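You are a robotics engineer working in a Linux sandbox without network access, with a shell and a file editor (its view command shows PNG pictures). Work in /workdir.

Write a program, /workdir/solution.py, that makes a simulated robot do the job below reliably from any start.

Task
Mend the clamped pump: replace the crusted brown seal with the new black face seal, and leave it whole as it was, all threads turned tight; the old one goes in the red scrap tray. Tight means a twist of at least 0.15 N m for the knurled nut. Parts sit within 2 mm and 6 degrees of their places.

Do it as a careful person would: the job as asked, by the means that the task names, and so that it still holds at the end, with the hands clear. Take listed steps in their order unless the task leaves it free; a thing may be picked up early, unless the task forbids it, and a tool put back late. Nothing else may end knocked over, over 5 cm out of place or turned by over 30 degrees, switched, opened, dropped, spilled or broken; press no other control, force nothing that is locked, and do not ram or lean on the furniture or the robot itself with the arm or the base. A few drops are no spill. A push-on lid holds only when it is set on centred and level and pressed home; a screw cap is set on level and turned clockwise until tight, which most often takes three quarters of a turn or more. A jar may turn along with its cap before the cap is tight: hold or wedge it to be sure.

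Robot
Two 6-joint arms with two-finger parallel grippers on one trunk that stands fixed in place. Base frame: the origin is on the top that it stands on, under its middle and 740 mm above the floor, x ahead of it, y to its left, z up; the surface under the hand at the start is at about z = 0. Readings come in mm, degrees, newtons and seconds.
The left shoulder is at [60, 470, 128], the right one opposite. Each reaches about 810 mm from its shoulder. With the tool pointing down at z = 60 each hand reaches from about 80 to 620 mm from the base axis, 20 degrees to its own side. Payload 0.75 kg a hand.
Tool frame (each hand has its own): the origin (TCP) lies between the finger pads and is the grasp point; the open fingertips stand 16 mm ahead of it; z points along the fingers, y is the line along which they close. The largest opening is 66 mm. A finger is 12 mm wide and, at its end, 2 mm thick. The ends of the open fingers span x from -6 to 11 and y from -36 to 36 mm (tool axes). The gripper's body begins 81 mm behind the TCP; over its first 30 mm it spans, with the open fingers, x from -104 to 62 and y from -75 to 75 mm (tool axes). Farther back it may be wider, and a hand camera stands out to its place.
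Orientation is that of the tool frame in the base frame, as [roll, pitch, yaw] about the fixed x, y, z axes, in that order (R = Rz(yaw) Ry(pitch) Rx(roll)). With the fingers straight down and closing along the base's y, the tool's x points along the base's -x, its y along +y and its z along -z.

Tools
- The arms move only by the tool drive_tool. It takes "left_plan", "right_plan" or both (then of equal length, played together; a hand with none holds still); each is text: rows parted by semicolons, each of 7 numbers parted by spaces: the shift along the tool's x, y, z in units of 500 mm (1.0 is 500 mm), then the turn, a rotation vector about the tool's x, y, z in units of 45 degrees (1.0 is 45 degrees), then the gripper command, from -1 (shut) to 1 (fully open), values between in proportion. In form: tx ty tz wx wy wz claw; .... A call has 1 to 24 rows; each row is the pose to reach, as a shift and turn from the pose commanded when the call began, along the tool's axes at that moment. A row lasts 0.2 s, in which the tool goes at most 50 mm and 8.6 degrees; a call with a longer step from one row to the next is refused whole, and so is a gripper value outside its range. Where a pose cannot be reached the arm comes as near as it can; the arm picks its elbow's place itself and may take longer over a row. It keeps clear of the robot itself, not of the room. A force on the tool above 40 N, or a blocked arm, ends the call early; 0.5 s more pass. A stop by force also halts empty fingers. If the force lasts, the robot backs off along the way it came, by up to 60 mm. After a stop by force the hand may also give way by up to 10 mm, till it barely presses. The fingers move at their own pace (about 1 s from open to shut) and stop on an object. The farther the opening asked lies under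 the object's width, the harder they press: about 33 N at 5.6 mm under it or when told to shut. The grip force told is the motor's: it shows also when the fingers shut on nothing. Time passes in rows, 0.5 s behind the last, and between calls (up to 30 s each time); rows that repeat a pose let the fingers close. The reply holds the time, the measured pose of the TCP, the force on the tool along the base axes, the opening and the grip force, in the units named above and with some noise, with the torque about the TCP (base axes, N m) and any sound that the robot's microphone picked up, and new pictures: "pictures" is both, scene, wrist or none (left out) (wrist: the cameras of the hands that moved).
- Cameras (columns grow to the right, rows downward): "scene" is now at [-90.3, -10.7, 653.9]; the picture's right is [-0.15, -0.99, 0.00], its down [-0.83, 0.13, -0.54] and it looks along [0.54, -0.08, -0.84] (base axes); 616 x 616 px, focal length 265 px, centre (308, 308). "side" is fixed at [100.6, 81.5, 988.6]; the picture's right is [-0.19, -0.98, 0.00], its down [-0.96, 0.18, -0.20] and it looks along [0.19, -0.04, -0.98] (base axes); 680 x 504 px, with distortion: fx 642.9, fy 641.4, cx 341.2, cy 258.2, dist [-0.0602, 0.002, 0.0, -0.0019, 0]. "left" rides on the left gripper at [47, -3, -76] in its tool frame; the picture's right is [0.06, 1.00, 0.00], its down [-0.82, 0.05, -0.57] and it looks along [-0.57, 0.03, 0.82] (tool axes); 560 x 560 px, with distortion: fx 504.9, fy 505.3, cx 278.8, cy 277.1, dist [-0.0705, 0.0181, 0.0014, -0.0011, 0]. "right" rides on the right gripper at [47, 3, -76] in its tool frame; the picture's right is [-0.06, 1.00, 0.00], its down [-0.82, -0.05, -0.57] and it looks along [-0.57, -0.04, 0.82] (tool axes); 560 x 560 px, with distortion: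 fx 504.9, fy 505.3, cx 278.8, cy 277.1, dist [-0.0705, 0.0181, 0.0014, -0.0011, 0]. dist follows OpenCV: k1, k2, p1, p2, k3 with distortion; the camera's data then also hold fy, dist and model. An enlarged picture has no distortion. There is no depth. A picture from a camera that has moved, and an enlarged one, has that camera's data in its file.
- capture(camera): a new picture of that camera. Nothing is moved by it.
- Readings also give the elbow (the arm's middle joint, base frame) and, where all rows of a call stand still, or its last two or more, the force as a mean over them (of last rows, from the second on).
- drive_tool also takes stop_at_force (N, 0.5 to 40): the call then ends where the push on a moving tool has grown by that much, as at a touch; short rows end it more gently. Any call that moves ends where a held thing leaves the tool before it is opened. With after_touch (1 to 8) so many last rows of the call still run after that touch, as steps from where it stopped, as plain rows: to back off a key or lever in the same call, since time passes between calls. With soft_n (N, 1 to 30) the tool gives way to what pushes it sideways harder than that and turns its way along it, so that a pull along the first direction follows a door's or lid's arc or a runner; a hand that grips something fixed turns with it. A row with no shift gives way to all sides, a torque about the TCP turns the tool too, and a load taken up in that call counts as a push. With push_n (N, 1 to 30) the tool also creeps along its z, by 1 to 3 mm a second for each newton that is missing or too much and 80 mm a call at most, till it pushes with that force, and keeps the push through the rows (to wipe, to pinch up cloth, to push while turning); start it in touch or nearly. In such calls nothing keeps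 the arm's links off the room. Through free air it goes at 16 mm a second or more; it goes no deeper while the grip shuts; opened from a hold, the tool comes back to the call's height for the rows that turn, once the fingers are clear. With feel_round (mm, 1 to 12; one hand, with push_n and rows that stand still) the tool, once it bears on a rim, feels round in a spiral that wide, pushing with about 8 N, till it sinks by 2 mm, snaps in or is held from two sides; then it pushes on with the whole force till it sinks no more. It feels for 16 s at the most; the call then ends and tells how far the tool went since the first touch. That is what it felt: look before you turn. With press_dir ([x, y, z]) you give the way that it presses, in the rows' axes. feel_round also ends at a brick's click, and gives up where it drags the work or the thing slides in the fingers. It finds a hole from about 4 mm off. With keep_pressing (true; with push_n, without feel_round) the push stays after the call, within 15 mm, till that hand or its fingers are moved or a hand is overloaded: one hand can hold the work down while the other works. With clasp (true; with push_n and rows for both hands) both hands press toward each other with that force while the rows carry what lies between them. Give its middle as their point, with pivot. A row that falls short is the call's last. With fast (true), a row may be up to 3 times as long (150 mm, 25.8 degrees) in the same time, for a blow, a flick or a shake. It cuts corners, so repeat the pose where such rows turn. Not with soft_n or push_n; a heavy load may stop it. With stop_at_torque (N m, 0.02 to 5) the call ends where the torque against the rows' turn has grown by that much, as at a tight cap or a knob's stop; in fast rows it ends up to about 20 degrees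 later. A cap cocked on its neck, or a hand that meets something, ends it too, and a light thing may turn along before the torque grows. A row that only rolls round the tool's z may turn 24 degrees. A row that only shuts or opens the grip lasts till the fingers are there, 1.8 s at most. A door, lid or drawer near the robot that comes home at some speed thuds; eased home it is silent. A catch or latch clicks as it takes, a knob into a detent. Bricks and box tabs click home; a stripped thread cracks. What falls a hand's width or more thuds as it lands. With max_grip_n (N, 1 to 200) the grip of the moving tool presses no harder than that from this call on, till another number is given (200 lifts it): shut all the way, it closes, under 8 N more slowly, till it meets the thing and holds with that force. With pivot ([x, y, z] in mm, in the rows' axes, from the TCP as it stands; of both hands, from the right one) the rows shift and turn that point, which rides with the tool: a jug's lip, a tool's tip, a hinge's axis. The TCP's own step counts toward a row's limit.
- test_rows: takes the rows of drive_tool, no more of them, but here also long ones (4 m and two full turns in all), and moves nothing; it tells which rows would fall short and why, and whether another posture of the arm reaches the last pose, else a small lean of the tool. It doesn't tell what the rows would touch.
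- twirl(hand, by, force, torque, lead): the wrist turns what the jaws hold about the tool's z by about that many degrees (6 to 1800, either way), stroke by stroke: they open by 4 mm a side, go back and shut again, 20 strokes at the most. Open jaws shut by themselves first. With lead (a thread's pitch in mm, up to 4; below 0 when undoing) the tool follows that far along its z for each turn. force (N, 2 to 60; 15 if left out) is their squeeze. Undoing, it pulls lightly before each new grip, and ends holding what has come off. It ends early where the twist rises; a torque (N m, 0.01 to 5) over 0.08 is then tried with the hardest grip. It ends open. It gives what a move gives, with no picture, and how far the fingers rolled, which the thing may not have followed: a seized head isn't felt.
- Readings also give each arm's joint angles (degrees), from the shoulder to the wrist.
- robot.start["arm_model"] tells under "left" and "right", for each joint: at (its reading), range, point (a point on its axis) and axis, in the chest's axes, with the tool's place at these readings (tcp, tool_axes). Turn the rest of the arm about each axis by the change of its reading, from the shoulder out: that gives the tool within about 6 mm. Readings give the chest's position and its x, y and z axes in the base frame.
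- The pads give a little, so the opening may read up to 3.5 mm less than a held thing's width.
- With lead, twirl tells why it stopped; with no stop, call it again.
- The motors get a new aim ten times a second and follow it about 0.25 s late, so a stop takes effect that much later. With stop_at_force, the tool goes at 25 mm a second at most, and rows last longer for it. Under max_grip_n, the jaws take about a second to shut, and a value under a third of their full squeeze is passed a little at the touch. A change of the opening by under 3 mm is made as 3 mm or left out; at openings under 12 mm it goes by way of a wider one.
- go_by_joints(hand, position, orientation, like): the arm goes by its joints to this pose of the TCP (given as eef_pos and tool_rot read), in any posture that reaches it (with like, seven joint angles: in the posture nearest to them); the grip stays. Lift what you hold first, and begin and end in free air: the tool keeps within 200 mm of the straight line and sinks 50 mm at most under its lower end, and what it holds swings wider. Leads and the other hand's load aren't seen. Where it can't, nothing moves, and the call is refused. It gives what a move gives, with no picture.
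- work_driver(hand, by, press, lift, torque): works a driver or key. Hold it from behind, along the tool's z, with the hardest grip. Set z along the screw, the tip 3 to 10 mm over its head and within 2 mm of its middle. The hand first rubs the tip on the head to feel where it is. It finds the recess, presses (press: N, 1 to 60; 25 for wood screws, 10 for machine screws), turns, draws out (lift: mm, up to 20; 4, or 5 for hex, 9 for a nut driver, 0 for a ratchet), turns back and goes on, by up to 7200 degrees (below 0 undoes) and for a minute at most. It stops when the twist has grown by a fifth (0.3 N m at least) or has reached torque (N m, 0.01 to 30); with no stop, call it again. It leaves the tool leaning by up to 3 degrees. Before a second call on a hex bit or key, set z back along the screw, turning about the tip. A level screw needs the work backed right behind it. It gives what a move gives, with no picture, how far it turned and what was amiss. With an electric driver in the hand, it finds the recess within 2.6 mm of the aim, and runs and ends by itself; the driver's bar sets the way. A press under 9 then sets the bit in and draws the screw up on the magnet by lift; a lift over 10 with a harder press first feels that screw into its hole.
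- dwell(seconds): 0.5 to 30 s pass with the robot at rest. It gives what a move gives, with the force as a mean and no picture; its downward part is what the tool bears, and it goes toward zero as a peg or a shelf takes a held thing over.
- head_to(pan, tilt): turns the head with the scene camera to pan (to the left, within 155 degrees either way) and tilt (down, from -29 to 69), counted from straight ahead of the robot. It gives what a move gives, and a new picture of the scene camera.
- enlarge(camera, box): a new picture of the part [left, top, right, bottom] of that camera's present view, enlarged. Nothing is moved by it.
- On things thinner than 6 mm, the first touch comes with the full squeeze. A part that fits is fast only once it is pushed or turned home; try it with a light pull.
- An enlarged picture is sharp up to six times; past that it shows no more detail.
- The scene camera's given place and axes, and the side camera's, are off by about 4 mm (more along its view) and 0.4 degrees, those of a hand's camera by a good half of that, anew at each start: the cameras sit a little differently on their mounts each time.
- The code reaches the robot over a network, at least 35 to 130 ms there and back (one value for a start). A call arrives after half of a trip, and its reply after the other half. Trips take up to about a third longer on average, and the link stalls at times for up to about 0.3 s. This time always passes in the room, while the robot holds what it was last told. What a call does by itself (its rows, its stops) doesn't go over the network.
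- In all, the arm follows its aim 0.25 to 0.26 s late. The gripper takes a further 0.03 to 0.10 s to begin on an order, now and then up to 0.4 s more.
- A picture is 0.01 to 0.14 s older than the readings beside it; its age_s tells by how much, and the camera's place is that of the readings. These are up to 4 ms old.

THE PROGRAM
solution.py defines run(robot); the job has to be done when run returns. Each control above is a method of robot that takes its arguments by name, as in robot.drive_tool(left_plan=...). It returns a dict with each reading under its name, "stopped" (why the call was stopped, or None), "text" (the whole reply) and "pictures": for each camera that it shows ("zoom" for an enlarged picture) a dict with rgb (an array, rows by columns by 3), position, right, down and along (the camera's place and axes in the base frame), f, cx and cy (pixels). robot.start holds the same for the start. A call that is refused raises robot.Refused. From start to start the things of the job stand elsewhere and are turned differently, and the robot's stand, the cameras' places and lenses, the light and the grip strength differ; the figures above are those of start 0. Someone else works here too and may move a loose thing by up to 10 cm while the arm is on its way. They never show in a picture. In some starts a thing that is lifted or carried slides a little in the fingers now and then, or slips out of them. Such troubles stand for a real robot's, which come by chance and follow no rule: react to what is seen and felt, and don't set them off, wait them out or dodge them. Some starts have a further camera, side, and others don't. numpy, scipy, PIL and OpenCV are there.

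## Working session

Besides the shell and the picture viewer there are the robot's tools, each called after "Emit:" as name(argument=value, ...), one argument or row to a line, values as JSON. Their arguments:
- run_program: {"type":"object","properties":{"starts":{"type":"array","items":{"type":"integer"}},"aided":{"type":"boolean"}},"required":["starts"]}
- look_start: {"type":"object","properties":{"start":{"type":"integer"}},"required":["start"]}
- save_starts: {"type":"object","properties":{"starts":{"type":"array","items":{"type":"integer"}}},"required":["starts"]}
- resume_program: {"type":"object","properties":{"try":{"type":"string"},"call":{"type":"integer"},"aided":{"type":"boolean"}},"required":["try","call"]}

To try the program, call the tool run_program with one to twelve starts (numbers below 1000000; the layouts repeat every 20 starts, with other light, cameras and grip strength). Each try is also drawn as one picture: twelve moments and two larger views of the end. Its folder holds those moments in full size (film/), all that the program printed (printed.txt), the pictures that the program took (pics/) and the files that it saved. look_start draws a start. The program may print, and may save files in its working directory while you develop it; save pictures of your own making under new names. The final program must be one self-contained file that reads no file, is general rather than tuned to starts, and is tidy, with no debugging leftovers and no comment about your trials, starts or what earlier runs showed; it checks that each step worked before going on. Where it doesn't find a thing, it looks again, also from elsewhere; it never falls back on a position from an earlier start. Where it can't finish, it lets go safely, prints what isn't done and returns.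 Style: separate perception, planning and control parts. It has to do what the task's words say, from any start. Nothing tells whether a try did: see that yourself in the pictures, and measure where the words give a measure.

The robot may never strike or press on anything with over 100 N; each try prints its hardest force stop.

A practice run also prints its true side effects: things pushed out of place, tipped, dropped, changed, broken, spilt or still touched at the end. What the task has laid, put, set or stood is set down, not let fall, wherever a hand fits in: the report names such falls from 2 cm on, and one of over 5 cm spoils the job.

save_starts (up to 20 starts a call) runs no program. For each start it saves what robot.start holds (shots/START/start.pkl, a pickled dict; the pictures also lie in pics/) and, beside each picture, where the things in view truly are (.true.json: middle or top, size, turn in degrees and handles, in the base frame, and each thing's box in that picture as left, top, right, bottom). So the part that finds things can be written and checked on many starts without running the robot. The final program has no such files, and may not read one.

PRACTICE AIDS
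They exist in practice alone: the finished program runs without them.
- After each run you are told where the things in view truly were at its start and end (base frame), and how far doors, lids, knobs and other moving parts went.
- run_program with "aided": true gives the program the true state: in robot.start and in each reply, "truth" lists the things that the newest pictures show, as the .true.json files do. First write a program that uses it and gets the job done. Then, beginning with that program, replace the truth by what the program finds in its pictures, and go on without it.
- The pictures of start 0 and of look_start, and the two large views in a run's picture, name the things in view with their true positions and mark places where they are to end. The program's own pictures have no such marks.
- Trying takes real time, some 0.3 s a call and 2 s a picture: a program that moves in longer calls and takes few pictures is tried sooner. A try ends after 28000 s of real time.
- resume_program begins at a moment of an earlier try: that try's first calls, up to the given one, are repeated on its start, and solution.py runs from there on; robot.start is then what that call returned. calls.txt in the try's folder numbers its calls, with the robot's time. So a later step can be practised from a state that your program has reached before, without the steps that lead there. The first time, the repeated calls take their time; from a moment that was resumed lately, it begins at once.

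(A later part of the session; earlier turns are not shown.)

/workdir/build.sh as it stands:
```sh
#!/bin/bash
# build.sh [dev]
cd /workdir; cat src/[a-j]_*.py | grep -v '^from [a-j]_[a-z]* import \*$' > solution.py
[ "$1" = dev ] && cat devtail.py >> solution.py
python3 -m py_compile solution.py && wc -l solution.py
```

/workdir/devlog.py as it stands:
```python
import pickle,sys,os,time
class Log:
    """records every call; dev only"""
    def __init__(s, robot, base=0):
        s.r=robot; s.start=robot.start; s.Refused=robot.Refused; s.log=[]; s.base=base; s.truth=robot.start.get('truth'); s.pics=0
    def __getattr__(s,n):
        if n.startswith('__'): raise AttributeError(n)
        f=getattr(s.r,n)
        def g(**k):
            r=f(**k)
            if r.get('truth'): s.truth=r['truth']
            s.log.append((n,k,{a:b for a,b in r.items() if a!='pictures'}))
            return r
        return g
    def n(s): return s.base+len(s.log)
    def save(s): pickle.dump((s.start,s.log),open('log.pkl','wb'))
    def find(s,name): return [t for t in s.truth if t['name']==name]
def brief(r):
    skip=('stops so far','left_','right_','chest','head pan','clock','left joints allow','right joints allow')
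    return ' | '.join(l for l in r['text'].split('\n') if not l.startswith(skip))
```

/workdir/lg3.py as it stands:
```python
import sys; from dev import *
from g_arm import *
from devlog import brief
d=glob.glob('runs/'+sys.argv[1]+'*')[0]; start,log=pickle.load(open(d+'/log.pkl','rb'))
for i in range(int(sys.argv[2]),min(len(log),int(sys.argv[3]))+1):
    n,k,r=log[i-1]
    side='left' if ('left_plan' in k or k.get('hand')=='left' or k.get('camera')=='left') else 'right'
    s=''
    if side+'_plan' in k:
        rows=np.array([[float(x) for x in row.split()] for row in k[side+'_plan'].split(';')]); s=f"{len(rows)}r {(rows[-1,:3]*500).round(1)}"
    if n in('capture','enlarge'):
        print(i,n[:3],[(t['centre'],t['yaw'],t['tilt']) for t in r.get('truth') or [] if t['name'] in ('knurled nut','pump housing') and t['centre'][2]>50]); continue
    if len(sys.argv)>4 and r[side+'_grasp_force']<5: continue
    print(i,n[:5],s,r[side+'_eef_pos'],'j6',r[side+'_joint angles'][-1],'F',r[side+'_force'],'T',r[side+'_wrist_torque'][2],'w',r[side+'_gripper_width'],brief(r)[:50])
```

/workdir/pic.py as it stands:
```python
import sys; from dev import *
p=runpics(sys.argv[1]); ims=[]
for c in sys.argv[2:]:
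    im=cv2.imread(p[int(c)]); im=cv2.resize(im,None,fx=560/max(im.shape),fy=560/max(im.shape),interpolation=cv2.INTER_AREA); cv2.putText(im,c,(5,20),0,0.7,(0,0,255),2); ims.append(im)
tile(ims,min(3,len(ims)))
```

```bash
cd /workdir && grep -A500 "DROP housing" runs/027_start81/notes.txt | grep -v "match_any\|  at \|gauge\|twist" | cut -c1-190 | head -48
```

```text
419 714 DROP housing [325.69 -45.57 187.9 ]
421 716   grip 0.0 25.6 54
421 716 TROUBLE injected
428 727   seek housing [324.56 -50.11  74.  ] 16 NOT FOUND
432 764   seek housing [75.22 28.64  0.  ] 3 found [71.71 38.56 36.56] tilt 57 mounted False
436 780  righting housing 57 [71.71 38.56 36.56] left 1.9 Band(low=42, high=58, width=27) 0 [ 84.53 158.69   0.  ] lean 27 30
439 790       locate housing 0.85 227 [-0.41  0.26  0.18 -0.74 -0.37  0.24] 57
441 792       locate housing 0.84 227 [ 0.03 -0.22  0.34 -0.74 -0.38  0.04] 57
444 797   grip 26.2 33.7 36
453 816   lower -0.1 [ 0.34 -1.86 -0.1  -0.5   0.1   0.22] [1.5, -3.3, 11.8]
463 834   seek housing [ 56.65 146.67   0.  ] 7 found [ 89.99 155.73  28.29] tilt 0 mounted False
463 834  plan housing left 10.5 final from [ 85.47 157.09   0.  ] to [324.56 -50.11  74.  ] az -31 165 tilt 24
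465 864       locate housing 0.77 265 [-0.74 -0.27 -0.2   0.01 -0.14  0.19] 0
467 866       locate housing 0.77 253 [ 0.03  0.02 -0.16  0.03 -0.08 -0.09] 0
470 872   grip 25.9 32.3 -36
472 874       regard housing 0.81 239 [ 0.12  0.08  0.13  0.09 -0.15  0.03] 0
472 874   held housing [-19.35   0.14  55.46] tilt 0.4 w 25.9
476 886       regard housing 0.68 201 [ 0.42 -0.26 -0.4  -0.28 -0.53 -0.29] 0
476 886       regard housing 0.69 203 [ 0.55 -0.29 -0.4  -0.31 -0.67 -0.35] 0
476 886       regard housing 0.69 205 [-0.01 -0.   -0.01 -0.    0.01  0.01] 1
476 886   held housing [-19.09   0.28  56.02] tilt 0.5 w 25.9
476 886       fix open 0.83 123 [-0.92 -0.12 -0.1  -0.25  0.13  0.01] 0
478 888       regard housing 0.71 209 [ 0.08 -0.03 -0.05 -0.04 -0.08 -0.02] 0
478 888       regard housing 0.7 207 [ 0.12 -0.04 -0.05 -0.05 -0.12 -0.04] 0
478 888       regard housing 0.7 206 [-0.02  0.    0.    0.    0.02  0.01] 0
478 888   held housing [-19.02   0.29  56.1 ] tilt 0.4 w 25.9
478 888       fix open 0.87 140 [-0.01 -0.11 -0.   -0.09  0.08 -0.05] 0
485 898       regard housing 0.71 211 [ 0.04 -0.    0.04 -0.01 -0.04  0.05] 0
485 898       regard housing 0.71 208 [ 0.09 -0.    0.05 -0.01 -0.09  0.02] 0
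485 898       regard housing 0.68 201 [ 0.04  0.    0.    0.   -0.04 -0.02] 0
485 898   held housing [-18.98   0.28  56.08] tilt 0.0 w 25.9
485 898       fix open 0.83 126 [-0.02 -0.08  0.07 -0.06  0.12 -0.02] 0
492 907       regard housing 0.7 206 [-0.01 -0.    0.01 -0.01  0.01  0.08] 0
492 907       regard housing 0.69 205 [ 0.02 -0.    0.02 -0.01 -0.02  0.07] 0
492 907       regard housing 0.69 204 [-0.  0.  0.  0.  0.  0.] 0
492 907   held housing [-18.98   0.29  56.06] tilt 0.2 w 25.9
492 907       fix open 0.83 125 [-0.18 -0.    0.1  -0.04  0.07 -0.05] 0
495 910       regard housing 0.71 209 [-0.06 -0.02 -0.05 -0.02  0.05  0.07] 0
495 910       regard housing 0.71 210 [-0.06 -0.02 -0.04 -0.02  0.05  0.07] 0
495 910       regard housing 0.71 209 [-0. -0.  0. -0.  0.  0.] 0
495 910   held housing [-19.05   0.32  56.09] tilt 0.1 w 25.9
495 910       fix open 0.86 133 [ 0.21 -0.16  0.05 -0.03  0.    0.01] 0
497 913       regard housing 0.69 204 [-0.04 -0.01  0.04  0.01  0.06  0.02] 0
497 913       regard housing 0.69 205 [-0.03 -0.01  0.04  0.01  0.06  0.02] 0
497 913       regard housing 0.69 205 [-0.  0. -0.  0. -0.  0.] 0
497 913   held housing [-19.06   0.33  56.04] tilt 0.1 w 25.9
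497 913       fix open 0.86 140 [-0.6   0.21 -0.2   0.04  0.09 -0.07] 0
504 922       regard housing 0.69 204 [-0.04  0.02  0.01  0.01  0.02  0.08] 0
```

```bash
cd /workdir && python3 lg3.py 027_start77 483 572 g | cut -c1-190 | grep -v "^... drive 2r \[-\?0. " | head -70; grep "held housing\|locate housing" runs/027_start77/notes.txt | tail -3; grep "match_any" runs/027_start81/notes.txt | grep "^463" | grep " 0$"; python3 pic.py 027_start81 463 465 472
```

```text
483 drive 5r [-0.9  0.1  3.4] [234.5, 141.7, 138.6] j6 -12.2 F [0.4, -3.3, 7.6] T 0.03 w 20.5 
484 drive 1r [ 0.8 -0.4 -4. ] [234.5, 141.7, 138.6] j6 -12.2 F [2.1, -1.5, 1.1] T -0.02 w 20.5 
487 cap [([222.0, 100.0, 105.0], -90.0, 0), ([235.0, 146.0, 123.0], 117.0, 0)]
489 cap [([222.0, 100.0, 105.0], -90.0, 0), ([235.0, 146.0, 123.0], 117.0, 0)]
491 cap [([222.0, 100.0, 105.0], -90.0, 0), ([235.0, 146.0, 123.0], 117.0, 0)]
495 drive 3r [-2.5  0.9  9.2] [233.3, 147.6, 139.1] j6 153.8 F [3.6, -4.7, 13.3] T 0.01 w 19.7 
496 drive 15r [0. 0. 0.] [233.3, 147.3, 138.2] j6 -154.3 F [-0.5, -0.6, 6.6] T 0.07 w 19.7 
497 drive 1r [ 2.1  1.7 -9.1] [233.3, 147.3, 138.2] j6 -154.6 F [-0.7, 0.1, 0.1] T -0.02 w 19.7 
500 cap [([222.0, 100.0, 105.0], -90.0, 0), ([235.0, 146.0, 123.0], 169.0, 0)]
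503 drive 3r [-2.8  1.1 10.1] [233.5, 147.7, 136.9] j6 153.9 F [1.7, -4.2, 10.8] T -0.04 w 20.2 
504 drive 15r [0. 0. 0.] [233.6, 147.1, 136.0] j6 -154.3 F [1.9, -5.4, 10.9] T 0.04 w 19.7 
505 drive 1r [ 2.5  2.  -9.1] [233.6, 147.1, 136.0] j6 -154.6 F [-0.5, -0.9, 0.6] T -0.02 w 19.7 
508 cap [([222.0, 100.0, 105.0], -90.0, 0), ([235.0, 146.0, 122.0], -144.0, 0)]
511 drive 3r [-2.6  0.6 10.4] [233.7, 147.3, 136.1] j6 154.7 F [4.2, -5.0, 11.7] T 0.01 w 20.5 
512 drive 15r [0. 0. 0.] [233.6, 147.1, 135.2] j6 -154.5 F [1.4, -3.4, 3.5] T -0.01 w 19.7 
513 drive 1r [ 2.2  1.7 -9.1] [233.6, 147.1, 135.2] j6 -154.9 F [-2.3, 2.5, -2.7] T 0.02 w 19.7 
516 cap [([222.0, 100.0, 105.0], -90.0, 0), ([235.0, 146.0, 121.0], -99.0, 0)]
520 drive 3r [-2.4  1.  10.1] [233.6, 146.8, 135.9] j6 154.8 F [1.7, -1.6, 7.1] T 0.0 w 19.7 
521 drive 15r [0. 0. 0.] [233.7, 147.0, 134.8] j6 -154.5 F [1.7, -4.2, 8.1] T -0.04 w 19.7 
522 drive 1r [ 2.3  1.4 -8.9] [233.6, 147.0, 134.9] j6 -154.8 F [-1.4, 3.6, 0.4] T 0.04 w 19.7 
525 cap [([222.0, 100.0, 105.0], -90.0, 0), ([235.0, 146.0, 121.0], -54.0, 0)]
528 drive 3r [-2.8  0.6 10.2] [233.8, 146.9, 135.4] j6 154.9 F [2.5, -4.6, 8.3] T 0.03 w 20.0 
529 drive 15r [0. 0. 0.] [233.7, 147.1, 134.4] j6 -154.4 F [1.7, -3.7, 4.9] T -0.01 w 19.7 
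530 drive 1r [ 2.3  1.6 -9.1] [233.7, 147.0, 134.4] j6 -154.6 F [-0.9, -0.4, -0.4] T 0.0 w 19.7 
533 cap [([222.0, 100.0, 105.0], -90.0, 0), ([235.0, 146.0, 120.0], -8.0, 0)]
536 drive 3r [-3.5  1.   9.7] [233.4, 148.4, 135.1] j6 154.3 F [1.2, -1.1, 8.3] T -0.02 w 20.5 
537 drive 15r [0. 0. 0.] [233.5, 147.3, 134.2] j6 -154.5 F [3.5, -6.6, 7.5] T 0.03 w 19.7 
538 drive 1r [ 2.9  2.4 -9.2] [233.5, 147.3, 134.3] j6 -154.9 F [-0.4, 0.0, 0.3] T -0.06 w 19.7 
541 cap [([222.0, 100.0, 105.0], -90.0, 0), ([235.0, 146.0, 119.0], 36.0, 0)]
544 drive 3r [-2.7  1.   9.6] [233.4, 147.5, 134.7] j6 154.3 F [2.4, -2.2, 8.6] T 0.0 w 20.5 
545 drive 15r [0. 0. 0.] [233.6, 147.1, 133.7] j6 -154.6 F [1.0, -1.0, 5.2] T 0.01 w 19.7 
546 drive 1r [ 2.7  1.8 -9.2] [233.5, 147.1, 133.7] j6 -155.0 F [-1.3, 3.0, 0.2] T 0.02 w 19.7 
549 cap [([222.0, 100.0, 105.0], -90.0, 0), ([235.0, 146.0, 118.0], 81.0, 0)]
552 drive 3r [-2.6  1.1  9.8] [233.6, 147.0, 134.0] j6 154.0 F [-0.9, -0.7, 9.3] T 0.04 w 20.5 
553 drive 14r [0. 0. 0.] [250.0, 152.2, 130.5] j6 -141.6 F [2.7, -3.5, 2.9] T 0.07 w 0.0 stopped in row 14 (left hand): the held thing left
554 go_by  [250.0, 152.3, 130.6] j6 -141.6 F [-1.6, 2.9, -3.6] T 0.0 w 0.0 
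558 enl [([222.0, 101.0, 105.0], -90.0, 1), ([235.0, 146.0, 118.0], -20.0, 0)]
559 enl [([222.0, 101.0, 105.0], -90.0, 1), ([235.0, 146.0, 118.0], -20.0, 0)]
561 cap [([222.0, 101.0, 105.0], -90.0, 1), ([235.0, 146.0, 118.0], -20.0, 0)]
563 cap [([222.0, 101.0, 105.0], -90.0, 1), ([235.0, 146.0, 118.0], -20.0, 0)]
567 drive 3r [-2.7  1.1 10.4] [233.4, 148.4, 133.8] j6 154.0 F [3.0, -1.6, 15.0] T -0.06 w 19.7 
568 drive 14r [0. 0. 0.] [226.4, 160.2, 131.9] j6 -14.1 F [0.1, 0.8, 5.1] T -0.06 w 0.0 stopped in row 9 (left hand): the held thing left 
569 go_by  [226.3, 160.2, 132.0] j6 -14.0 F [-1.8, 2.6, -0.6] T 0.03 w 0.0 
572 enl [([222.0, 101.0, 105.0], -90.0, 1), ([235.0, 146.0, 118.0], -41.0, 0)]
422 733   held housing [ 1.77  0.23 57.91] tilt 0.2 w 27.0
424 735   held housing [ 1.77  0.23 57.91] tilt 0.1 w 27.0
438 756       locate housing 0.9 324 [ 0.05  0.35  0.17  0.55 -0.04 -0.01] 0
463 834       match_any housing 0.34 141 [ 7.54 10.75  9.42 -0.13 -0.28 95.09] 0
463 834       match_any housing 0.86 370 [-15.46   4.27  -0.03   0.06  -0.12 164.41] 0
463 834       match_any housing 0.33 140 [ 14.22 -18.5    8.47   1.65  -2.59 -97.59] 0
```

View /workdir/v/m.jpg

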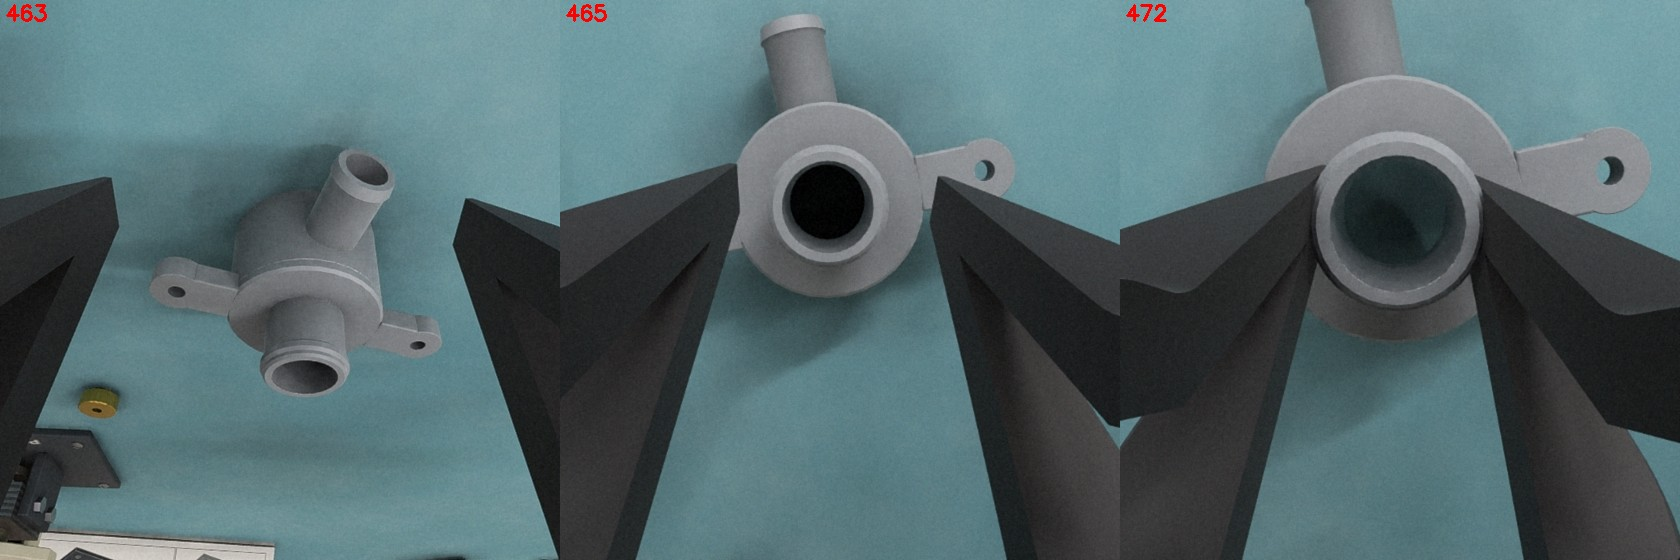

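```bash
cd /workdir && for s in 74 76; do grep -A500 "STEP put_on \['impeller" runs/027_start$s/notes.txt | grep -v "match_any\|  at \|gauge\|twist\|fix \|regard" | cut -c1-210 | head -32; done; grep -A500 "DROP impeller" runs/027_start79/notes.txt | grep -v "match_any\|gauge\|twist\|fix \|regard" | cut -c1-210 | head -40
```

```text
362 619 STEP put_on ['impeller']
366 626  plan impeller left 0.1 final from [159.73 278.66  -0.13] to [130.36 104.18  86.  ] az -90 -105 tilt 0
369 633       locate impeller 0.01 2 [21.55 -9.47  6.39 -0.03 -0.16  0.17] 0
369 633 TROUBLE the impeller is not where it was
377 647   seek impeller [240.86 287.92   0.  ] 6 found [239.63 288.47   5.42] tilt 0 mounted False
381 658  plan impeller left 9.5 final from [239.61 288.47   0.  ] to [130.36 104.18  86.  ] az -15 -45 tilt -32
384 665       locate impeller 0.88 213 [ 1.86 -0.72 -0.74  0.12 -0.69  0.18] 0
386 667       locate impeller 0.8 205 [ 1.21  0.02 -0.99 -0.2  -0.03 -0.28] 0
390 673   grip 11.9 32.6 -99
392 675   held impeller [13.03  0.44 28.65] tilt 0.7 w 11.9
395 682   held impeller [12.54  0.4  29.39] tilt 0.3 w 11.9
397 684   held impeller [12.49  0.33 29.63] tilt 0.2 w 11.9
402 690   held impeller [12.47  0.34 29.64] tilt 0.2 w 11.9
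405 695   lower 10.7 [-0.34 -0.91 10.73 -0.36 -0.24 -0.17] [-1.1, -2.3, 6.2]
406 696   press 6 [125.91 106.43 128.46] 32.5 [-0.5, -3.4, 13.8]
407 698   press 10 [125.91 106.43 128.46] 32.6 [-1.8, -5.8, 19.5]
408 698   press 14 [125.91 106.45 128.45] 32.7 [0.8, -5.2, 20.6]
409 699   press 18 [125.81 106.46 128.44] 32.8 [-1.5, -7.0, 28.6]
410 700   press 22 [125.81 106.56 128.43] 32.8 [-0.4, -4.0, 27.7]
411 701   press 26 [125.72 106.57 128.32] 32.9 [-2.3, -9.1, 34.4]
415 706       locate impeller 0.4 98 [  4.24   4.77   4.21  -0.59   1.57 -20.24] 1
415 706 TROUBLE the impeller is not where it was
422 718   seek impeller [130.36 104.18  86.  ] 12 NOT FOUND
425 731   seek impeller [165.4  122.16   5.3 ] 16 NOT FOUND
430 751   seek impeller [120.  106.    5.3] 14 found [124.65  66.29  24.13] tilt 93 mounted False
434 766  righting impeller 93 [124.65  66.29  24.13]  inf None
434 766 TROUBLE there is no way to carry the impeller
438 766  righting impeller 93 [124.65  66.29  24.13]  inf None
438 766 TROUBLE there is no way to carry the impeller
442 766  righting impeller 93 [124.65  66.29  24.13]  inf None
442 766 TROUBLE there is no way to carry the impeller
446 766  righting impeller 93 [124.65  66.29  24.13]  inf None
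304 553 STEP put_on ['impeller']
307 557  plan impeller right 0.2 final from [  99.88 -119.36   -0.07] to [187.06  -1.02  86.  ] az 120 105 tilt 0
310 564       locate impeller 0.93 276 [ 0.05  0.43 -0.58  0.36 -0.1  -0.02] 0
312 566       locate impeller 0.92 253 [-0.09 -0.21  0.2   0.49 -0.16 -0.02] 0
314 569   grip 11.5 33.2 -35
316 571   held impeller [ 2.28  0.02 30.39] tilt 0.3 w 11.5
317 576 DROP impeller [186.86  -2.14 112.88]
319 578   grip 0.0 25.9 -29
319 578 TROUBLE injected
326 590   seek impeller [187.06  -1.02  86.  ] 13 NOT FOUND
329 601   seek impeller [237.4  -17.88   5.3 ] 13 found [214.77  17.51  22.99] tilt 103 mounted False
333 614  righting impeller 103 [214.77  17.51  22.99]  inf None
333 614 TROUBLE there is no way to carry the impeller
337 614  righting impeller 103 [214.77  17.51  22.99]  inf None
337 614 TROUBLE there is no way to carry the impeller
341 614  righting impeller 103 [214.77  17.51  22.99]  inf None
341 614 TROUBLE there is no way to carry the impeller
345 614  righting impeller 103 [214.77  17.51  22.99]  inf None
345 614 TROUBLE there is no way to carry the impeller
349 614  righting impeller 103 [214.77  17.51  22.99]  inf None
349 614 TROUBLE there is no way to carry the impeller
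349 614 TROUBLE it didn't work in several tries
298 670 DROP impeller [130.35 113.15  93.36]
300 673   grip 0.0 25.8 16
300 673 TROUBLE injected
302 679   at left [260. 380. 291.] [-0.9 -0.1  0.6]
305 685   at left [ 68. 110.  95.] [ 0.6  0.8 -1.3]
307 685   seek impeller [103.29  89.84   0.  ] 8 found [101.01  90.76  15.68] tilt 141 mounted False
308 697   at left [260. 380. 291.] [ 0.8  0.3 -1. ]
310 697  righting impeller 141 [101.01  90.76  15.68] right 27.0 Band(low=0, high=2, width=37) 103 [125.09 -41.38  18.93] lean 21 17
312 709   at right [102.  91.  59.] [0.3 1.2 1.1]
313 709       locate impeller 0.63 153 [ 1.2  -2.71 -3.54  2.78  2.56  3.93] 141
315 710       locate impeller 0.62 162 [-1.32 -0.34  0.78  1.55 -2.6  -3.93] 141
319 717   grip 36.0 33.0 64
321 723   at right [129. -42.  47.] [-1.9 -1.3  0.2]
328 734   lower -2.3 [ 0.52  2.   -2.26  0.32  0.09  0.31] [-0.8, -4.6, 2.6]
332 744   at right [ 260. -380.  291.] [ 3.2 -2.1  2.6]
335 749   at right [103. -74.  95.] [ 2.2  0.6 -1.1]
337 749   seek impeller [123.63 -38.43   0.  ] 4 found [124.17 -35.25  17.69] tilt 103 mounted False
337 749  righting impeller 103 [124.17 -35.25  17.69] left 26.2 Band(low=0, high=2, width=37) 103 [ 74.91 121.38  18.93] lean 2 2
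338 759   at right [ 260. -380.  291.] [-2.6  0.6  0.6]
340 765   at left [131. -37.  66.] [-3.5  0.8 -1.4]
341 765       locate impeller 0.68 156 [ -3.62   0.07   5.47 -17.01   3.09  -3.56] 103
343 768       locate impeller 0.61 143 [ -0.36   1.61   4.28 -22.55   4.31  -6.48] 105
350 786    TEXT drive_tool stopped in row 6 (left hand): the force on the tool passed its limit at 43 N (the readings are from after the stop); the commanded pose is now the measured one
351 787 TROUBLE the left arm stopped: stopped in row 6 (left hand): the force on the tool passed its limit at 43 N (the readings are from after the stop); the commanded pose is now the measured one
352 793   at left [260. 380. 291.] [ 1.4  1.  -1.6]
356 793  righting impeller 106 [120.24 -33.64  27.15] right 27.9 Band(low=0, high=2, width=37) 93 [201.38 -85.24  19.06] lean 4 19
358 805   at right [122. -35.  75.] [-3.9 -0.6  2.9]
359 805       locate impeller 0.53 140 [  5.33  -2.94  -8.61 -10.09   5.38  -1.82] 106
359 805 TROUBLE the impeller is not where it was
361 813   at right [ 260. -380.  291.] [-1.6 -0.5 -1.2]
365 820   at left [110.   6.  95.] [-1.4  0.1  0.2]
367 820   seek impeller [120.24 -33.64   0.  ] 4 NOT FOUND
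369 828   at left [ 62. 286. 100.] [-0.1  1.5 -0.4]
371 828   seek impeller [ 88.09 279.19   0.  ] 2 NOT FOUND
373 836   at left [260. 380. 291.] [1.  0.6 1.1]
374 841   at right [ 56. -26. 104.] [-0.9 -2.5 -0.4]
376 841   seek impeller [ 54. -26.   0.] 8 found [ 11.87 -40.52  18.83] tilt 93 mounted False
377 853   at right [ 260. -380.  291.] [-1.3  2.5  1.5]
379 853  righting impeller 93 [ 11.87 -40.52  18.83]  inf None
379 853 TROUBLE there is no way to carry the impeller
```

```bash
cd /workdir && ls && wc -l src/* && cat build.sh && cat devextra.py && cat src/a_*.py src/b_*.py
```

```text
__pycache__
an1.py
an2.py
an3.py
an4.py
ba0.py
ba1.pkl
ba1.py
ba2.pkl
ba2.py
ba3.pkl
ba3.py
ba4.py
ba4f.pkl
ba5.py
ba6.py
ba7.py
ba8.py
ba9.py
build.sh
dev.py
devextra.py
devlog.py
devtail.py
e0.py
e1.py
e2.py
e3.py
e3m.py
exp.sh
fz.py
ga.py
kin0.py
lg.py
lg2.py
lg3.py
lib0.py
mont.py
pic.py
pics
poses0.pkl
rp.py
runs
shots
slides.py
solution.py
src
src_mid
src_old
start0
t1.py
t10.py
t11.py
t2.py
t3.py
t4.py
t5.py
t6.py
t7.py
t8.py
t9.py
und.py
v
      0 src/__pycache__
    101 src/a_geometry.py
    123 src/b_shapes.py
    251 src/c_parts.py
    203 src/d_fitting.py
    198 src/e_scene.py
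    332 src/f_planning.py
    215 src/g_arm.py
    136 src/h_watch.py
    318 src/i_skills.py
    141 src/j_job.py
   2018 totalwc: src/__pycache__: Is a directory
```

```bash
cd /workdir && cat build.sh; cat devextra.py; cat src/a_*.py src/b_*.py
```

```text
#!/bin/bash
# build.sh [dev]
cd /workdir; cat src/[a-j]_*.py | grep -v '^from [a-j]_[a-z]* import \*$' > solution.py
[ "$1" = dev ] && cat devtail.py >> solution.py
python3 -m py_compile solution.py && wc -l solution.py
import random
_follow = Arm.follow
_inj = {}
def _f(arm, path, learn=True):
    if 'plan' not in _inj:
        rnd = _inj['rnd'] = random.Random(str(_D['robot'].start['left_eef_pos']) + str(_D['robot'].start['right_force']))
        keys = [('left nut', 1), ('right nut', 1), ('housing', 1), ('impeller', 1), ('old seal', 1), ('new seal', 1), ('impeller', 2), ('housing', 2), ('left nut', 2), ('right nut', 2)]
        _inj['plan'] = {k: rnd.choice([0.0, 0.25, 0.4, 0.55, 0.7, 1.0]) for k in rnd.sample(keys, 2)}; _inj['n'] = {}
        note('INJECT', _inj['plan'])
    stack = [f.name for f in traceback.extract_stack(limit=8)]
    if arm.part and 'travel' in stack and ('set_down' in stack or 'insert' in stack):
        name = arm.part.name
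        key = (name, 2 if 'insert' in stack and name != 'new seal' else 1)
        if key in _inj['plan']:
            k = int(len(path) * _inj['plan'].pop(key))
            if k: _follow(arm, path[:k], False)
            note('DROP', name, (arm.pose() @ arm.held)[:3, 3]); print('  injected drop', name, (arm.pose() @ arm.held)[:3, 3].round())
            arm.grip(arm.band.width + 6); arm.grip(0)
            raise Trouble('injected')
    return _follow(arm, path, learn)
Arm.follow = _f
import itertools
import math
from contextlib import suppress
from dataclasses import dataclass, field
from functools import cached_property, lru_cache, partial

import cv2
import numpy as np
from scipy.spatial import ConvexHull
from scipy.spatial.transform import Rotation

# ======================================================================
# Geometry (millimetres and degrees; a pose is a 4 x 4 matrix)
# ======================================================================

X, Y, Z = np.eye(3)
DOWN = np.diag([-1.0, 1.0, -1.0])  # tool axes with the fingers straight down


def unit(v):
    v = np.asarray(v, float)
    return v / np.maximum(np.linalg.norm(v, axis=-1, keepdims=True), 1e-12)


def turn(vector):
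    """Rotation matrix of a rotation vector."""
    return Rotation.from_rotvec(np.radians(vector)).as_matrix()


def turn_vector(matrix):
    return np.degrees(Rotation.from_matrix(matrix[:3, :3]).as_rotvec())


def pose(position=(0, 0, 0), axes=np.eye(3)):
    out = np.eye(4)
    out[:3, :3], out[:3, 3] = axes, position
    return out


def upright(x, y, z=0.0, yaw=0.0):
    return pose((x, y, z), turn(yaw * Z))


def inverse(frame):
    return pose(-frame[:3, :3].T @ frame[:3, 3], frame[:3, :3].T)


def apply(frame, points):
    return np.asarray(points, float) @ frame[:3, :3].T + frame[:3, 3]


def shifted(frame, shift):
    return pose(frame[:3, 3] + shift, frame[:3, :3])


def difference(goal, frame):
    """Shift and turn, along the outer axes, that take frame to goal."""
    return np.r_[goal[:3, 3] - frame[:3, 3], turn_vector(goal[:3, :3] @ frame[:3, :3].T)]


def nudged(frame, step):
    """The frame after a shift and a turn about its origin, both along the outer axes."""
    return pose(frame[:3, 3] + step[:3], turn(step[3:]) @ frame[:3, :3])


def yaw_of(frame):
    return math.degrees(math.atan2(frame[1, 0], frame[0, 0]))


def levelled(frame, height=0.0):
    return upright(frame[0, 3], frame[1, 3], height, yaw_of(frame))


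def tipping(direction, goal=Z):
    """The least rotation that takes one direction to another."""
    return Rotation.align_vectors([goal], [direction])[0].as_matrix()


def tilt_of(frame):
    return math.degrees(math.acos(np.clip(frame[2, 2], -1, 1)))


def wrap(angle, period=360.0):
    return (angle + period / 2) % period - period / 2


def thinned(points, spacing):
    """These points without those that are near an earlier one."""
    kept = []
    for point in points:
        if all(math.dist(point, other) >= spacing for other in kept):
            kept.append(point)
    return kept


def across(axis):
    """Two unit vectors square to the axis and to each other."""
    first = unit(np.cross(axis, X if abs(axis[0]) < 0.9 else Y))
    return first, np.cross(axis, first)


from a_geometry import *
# ======================================================================
# Perception: shapes
# ======================================================================

class Shape:
    """A rigid thing: the edges that show in a picture, and convex solids that hide edges."""

    def __init__(self, spacing=1.5):
        self.spacing = spacing
        self.points, self.tangents = np.zeros((0, 3)), np.zeros((0, 3))
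        self.cones, self.cylinders, self.hulls, self.lumps = [], [], [], []

    def _add(self, points, tangents):
        self.points = np.vstack([self.points, points])
        self.tangents = np.vstack([self.tangents, np.broadcast_to(tangents, points.shape)])

    def _stations(self, length):
        count = max(2, round(length / self.spacing))
        return (np.arange(count)[:, None] + 0.5) / count

    def line(self, *corners):
        for a, b in zip(corners, corners[1:]):
            a, b = np.array(a, float), np.array(b, float)
            self._add(a + self._stations(np.linalg.norm(b - a)) * (b - a), unit(b - a))

    def circle(self, centre, radius, axis=Z, arc=(0, 360)):
        """A circle, or an arc of it; about z, its angles count from y."""
        u, v = across(axis)
        first, sweep = math.radians(arc[0]), math.radians(arc[1] - arc[0])
        angle = first + sweep * self._stations(sweep * max(radius, 2 * self.spacing))
        self._add(centre + radius * (np.cos(angle) * u + np.sin(angle) * v), np.cos(angle) * v - np.sin(angle) * u)

    def cylinder(self, foot, radius, span, axis=Z, rims=(True, True), outline=True):
        foot = np.array(foot, float) + span[0] * axis
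        length = span[1] - span[0]
        self.cylinders.append((foot, axis, radius, length))
        angles, (u, v) = np.radians(np.arange(7.5, 360, 15))[:, None], across(axis)
        ring = foot + radius * (np.cos(angles) * u + np.sin(angles) * v)
        self.lumps.append(np.vstack([ring, ring + length * axis]))
        if outline:
            self.cones.append((foot, axis, radius, length))
        for shown, height in zip(rims, (0, length)):
            if shown:
                self.circle(foot + height * axis, radius, axis)

    def hull(self, corners):
        self.hulls.append(np.unique(ConvexHull(corners).equations.round(6), axis=0))
        self.lumps.append(np.array(corners, float))

    def prism(self, outline, span, rims=(True, True)):
        """An upright prism on a convex outline."""
        levels = [[(x, y, z) for x, y in outline] for z in span]
        self.hull(levels[0] + levels[1])
        for shown, level in zip(rims, levels):
            if shown:
                self.line(*level, level[0])

    def box(self, xs, ys, zs, rims=(False, False)):
        self.prism([(xs[0], ys[0]), (xs[1], ys[0]), (xs[1], ys[1]), (xs[0], ys[1])], zs, rims)

    def edges(self, eye):
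        """Points and tangents of all edges, outlines of round parts as seen from the eye."""
        points, tangents = [self.points], [self.tangents]
        for foot, axis, radius, length in self.cones:
            away = eye - foot - ((eye - foot) @ axis) * axis
            share = radius / max(np.linalg.norm(away), 1e-6)
            if share < 0.9:
                near, beside = unit(away), np.cross(axis, unit(away))
                for sign in (1, -1):
                    rim = foot + radius * (share * near + sign * math.sqrt(1 - share ** 2) * beside)
                    points.append(rim + self._stations(length) * length * axis)
                    tangents.append(np.broadcast_to(axis, points[-1].shape))
        return np.vstack(points), np.vstack(tangents)

    def hides(self, eye, points, grow=-0.15):
        """Which of the points lie behind a solid, itself grown by a margin, as seen from the eye."""
        rays = points - eye
        hidden = np.zeros(len(points), bool)

        def slab(room, closing):
            closing = np.where(abs(closing) < 1e-9, 1e-9, closing)
            meet = room / closing
            return np.where(closing < 0, meet, 0).max(1), np.where(closing > 0, meet, 1).min(1)

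        for planes in self.hulls:
            enter, leave = slab(grow - planes[:, :3] @ eye - planes[:, 3], rays @ planes[:, :3].T)
            hidden |= np.maximum(enter, 0) < np.minimum(leave, 1)
        for foot, axis, radius, length in self.cylinders:
            height, climb = (eye - foot) @ axis, rays @ axis
            enter, leave = slab(np.array([length + grow - height, height + grow]), np.c_[climb, -climb])
            start, flat = eye - foot - height * axis, rays - climb[:, None] * axis
            a, b = np.maximum((flat ** 2).sum(1), 1e-9), flat @ start
            square = b * b - a * (start @ start - (radius + grow) ** 2)
            root = np.sqrt(np.maximum(square, 0))
            enter, leave = np.maximum(enter, (-b - root) / a), np.minimum(leave, (-b + root) / a)
            hidden |= (square > 0) & (np.maximum(enter, 0) < np.minimum(leave, 1))
        return hidden

    @cached_property
    def skin(self):
        """Points all over the solids' surfaces."""
        step, clouds = 1.5 * self.spacing, []
        for corners in self.lumps:
            for a, b, c in corners[ConvexHull(corners).simplices]:
                shares = np.linspace(0, 1, 2 + int(np.linalg.norm([b - a, c - a, c - b], axis=1).max() / step))
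                u, v = (grid[np.add.outer(shares, shares) < 1.001, None] for grid in np.meshgrid(shares, shares))
                clouds.append(a + u * (b - a) + v * (c - a))
        cloud = np.vstack(clouds)
        return cloud[np.unique(np.rint(cloud / step), axis=0, return_index=True)[1]]

    def joined(self, other, frame=np.eye(4)):
        """This shape with another one fixed to it."""
        out, axes = Shape(self.spacing), frame[:3, :3]
        out._add(self.points, self.tangents)
        out._add(apply(frame, other.points), other.tangents @ axes.T)
        out.cones = self.cones + [(apply(frame, f), axes @ a, r, h) for f, a, r, h in other.cones]
        out.cylinders = self.cylinders + [(apply(frame, f), axes @ a, r, h) for f, a, r, h in other.cylinders]
        out.hulls = self.hulls + [planes @ inverse(frame) for planes in other.hulls]
        out.lumps = self.lumps + [apply(frame, corners) for corners in other.lumps]
        return out
```

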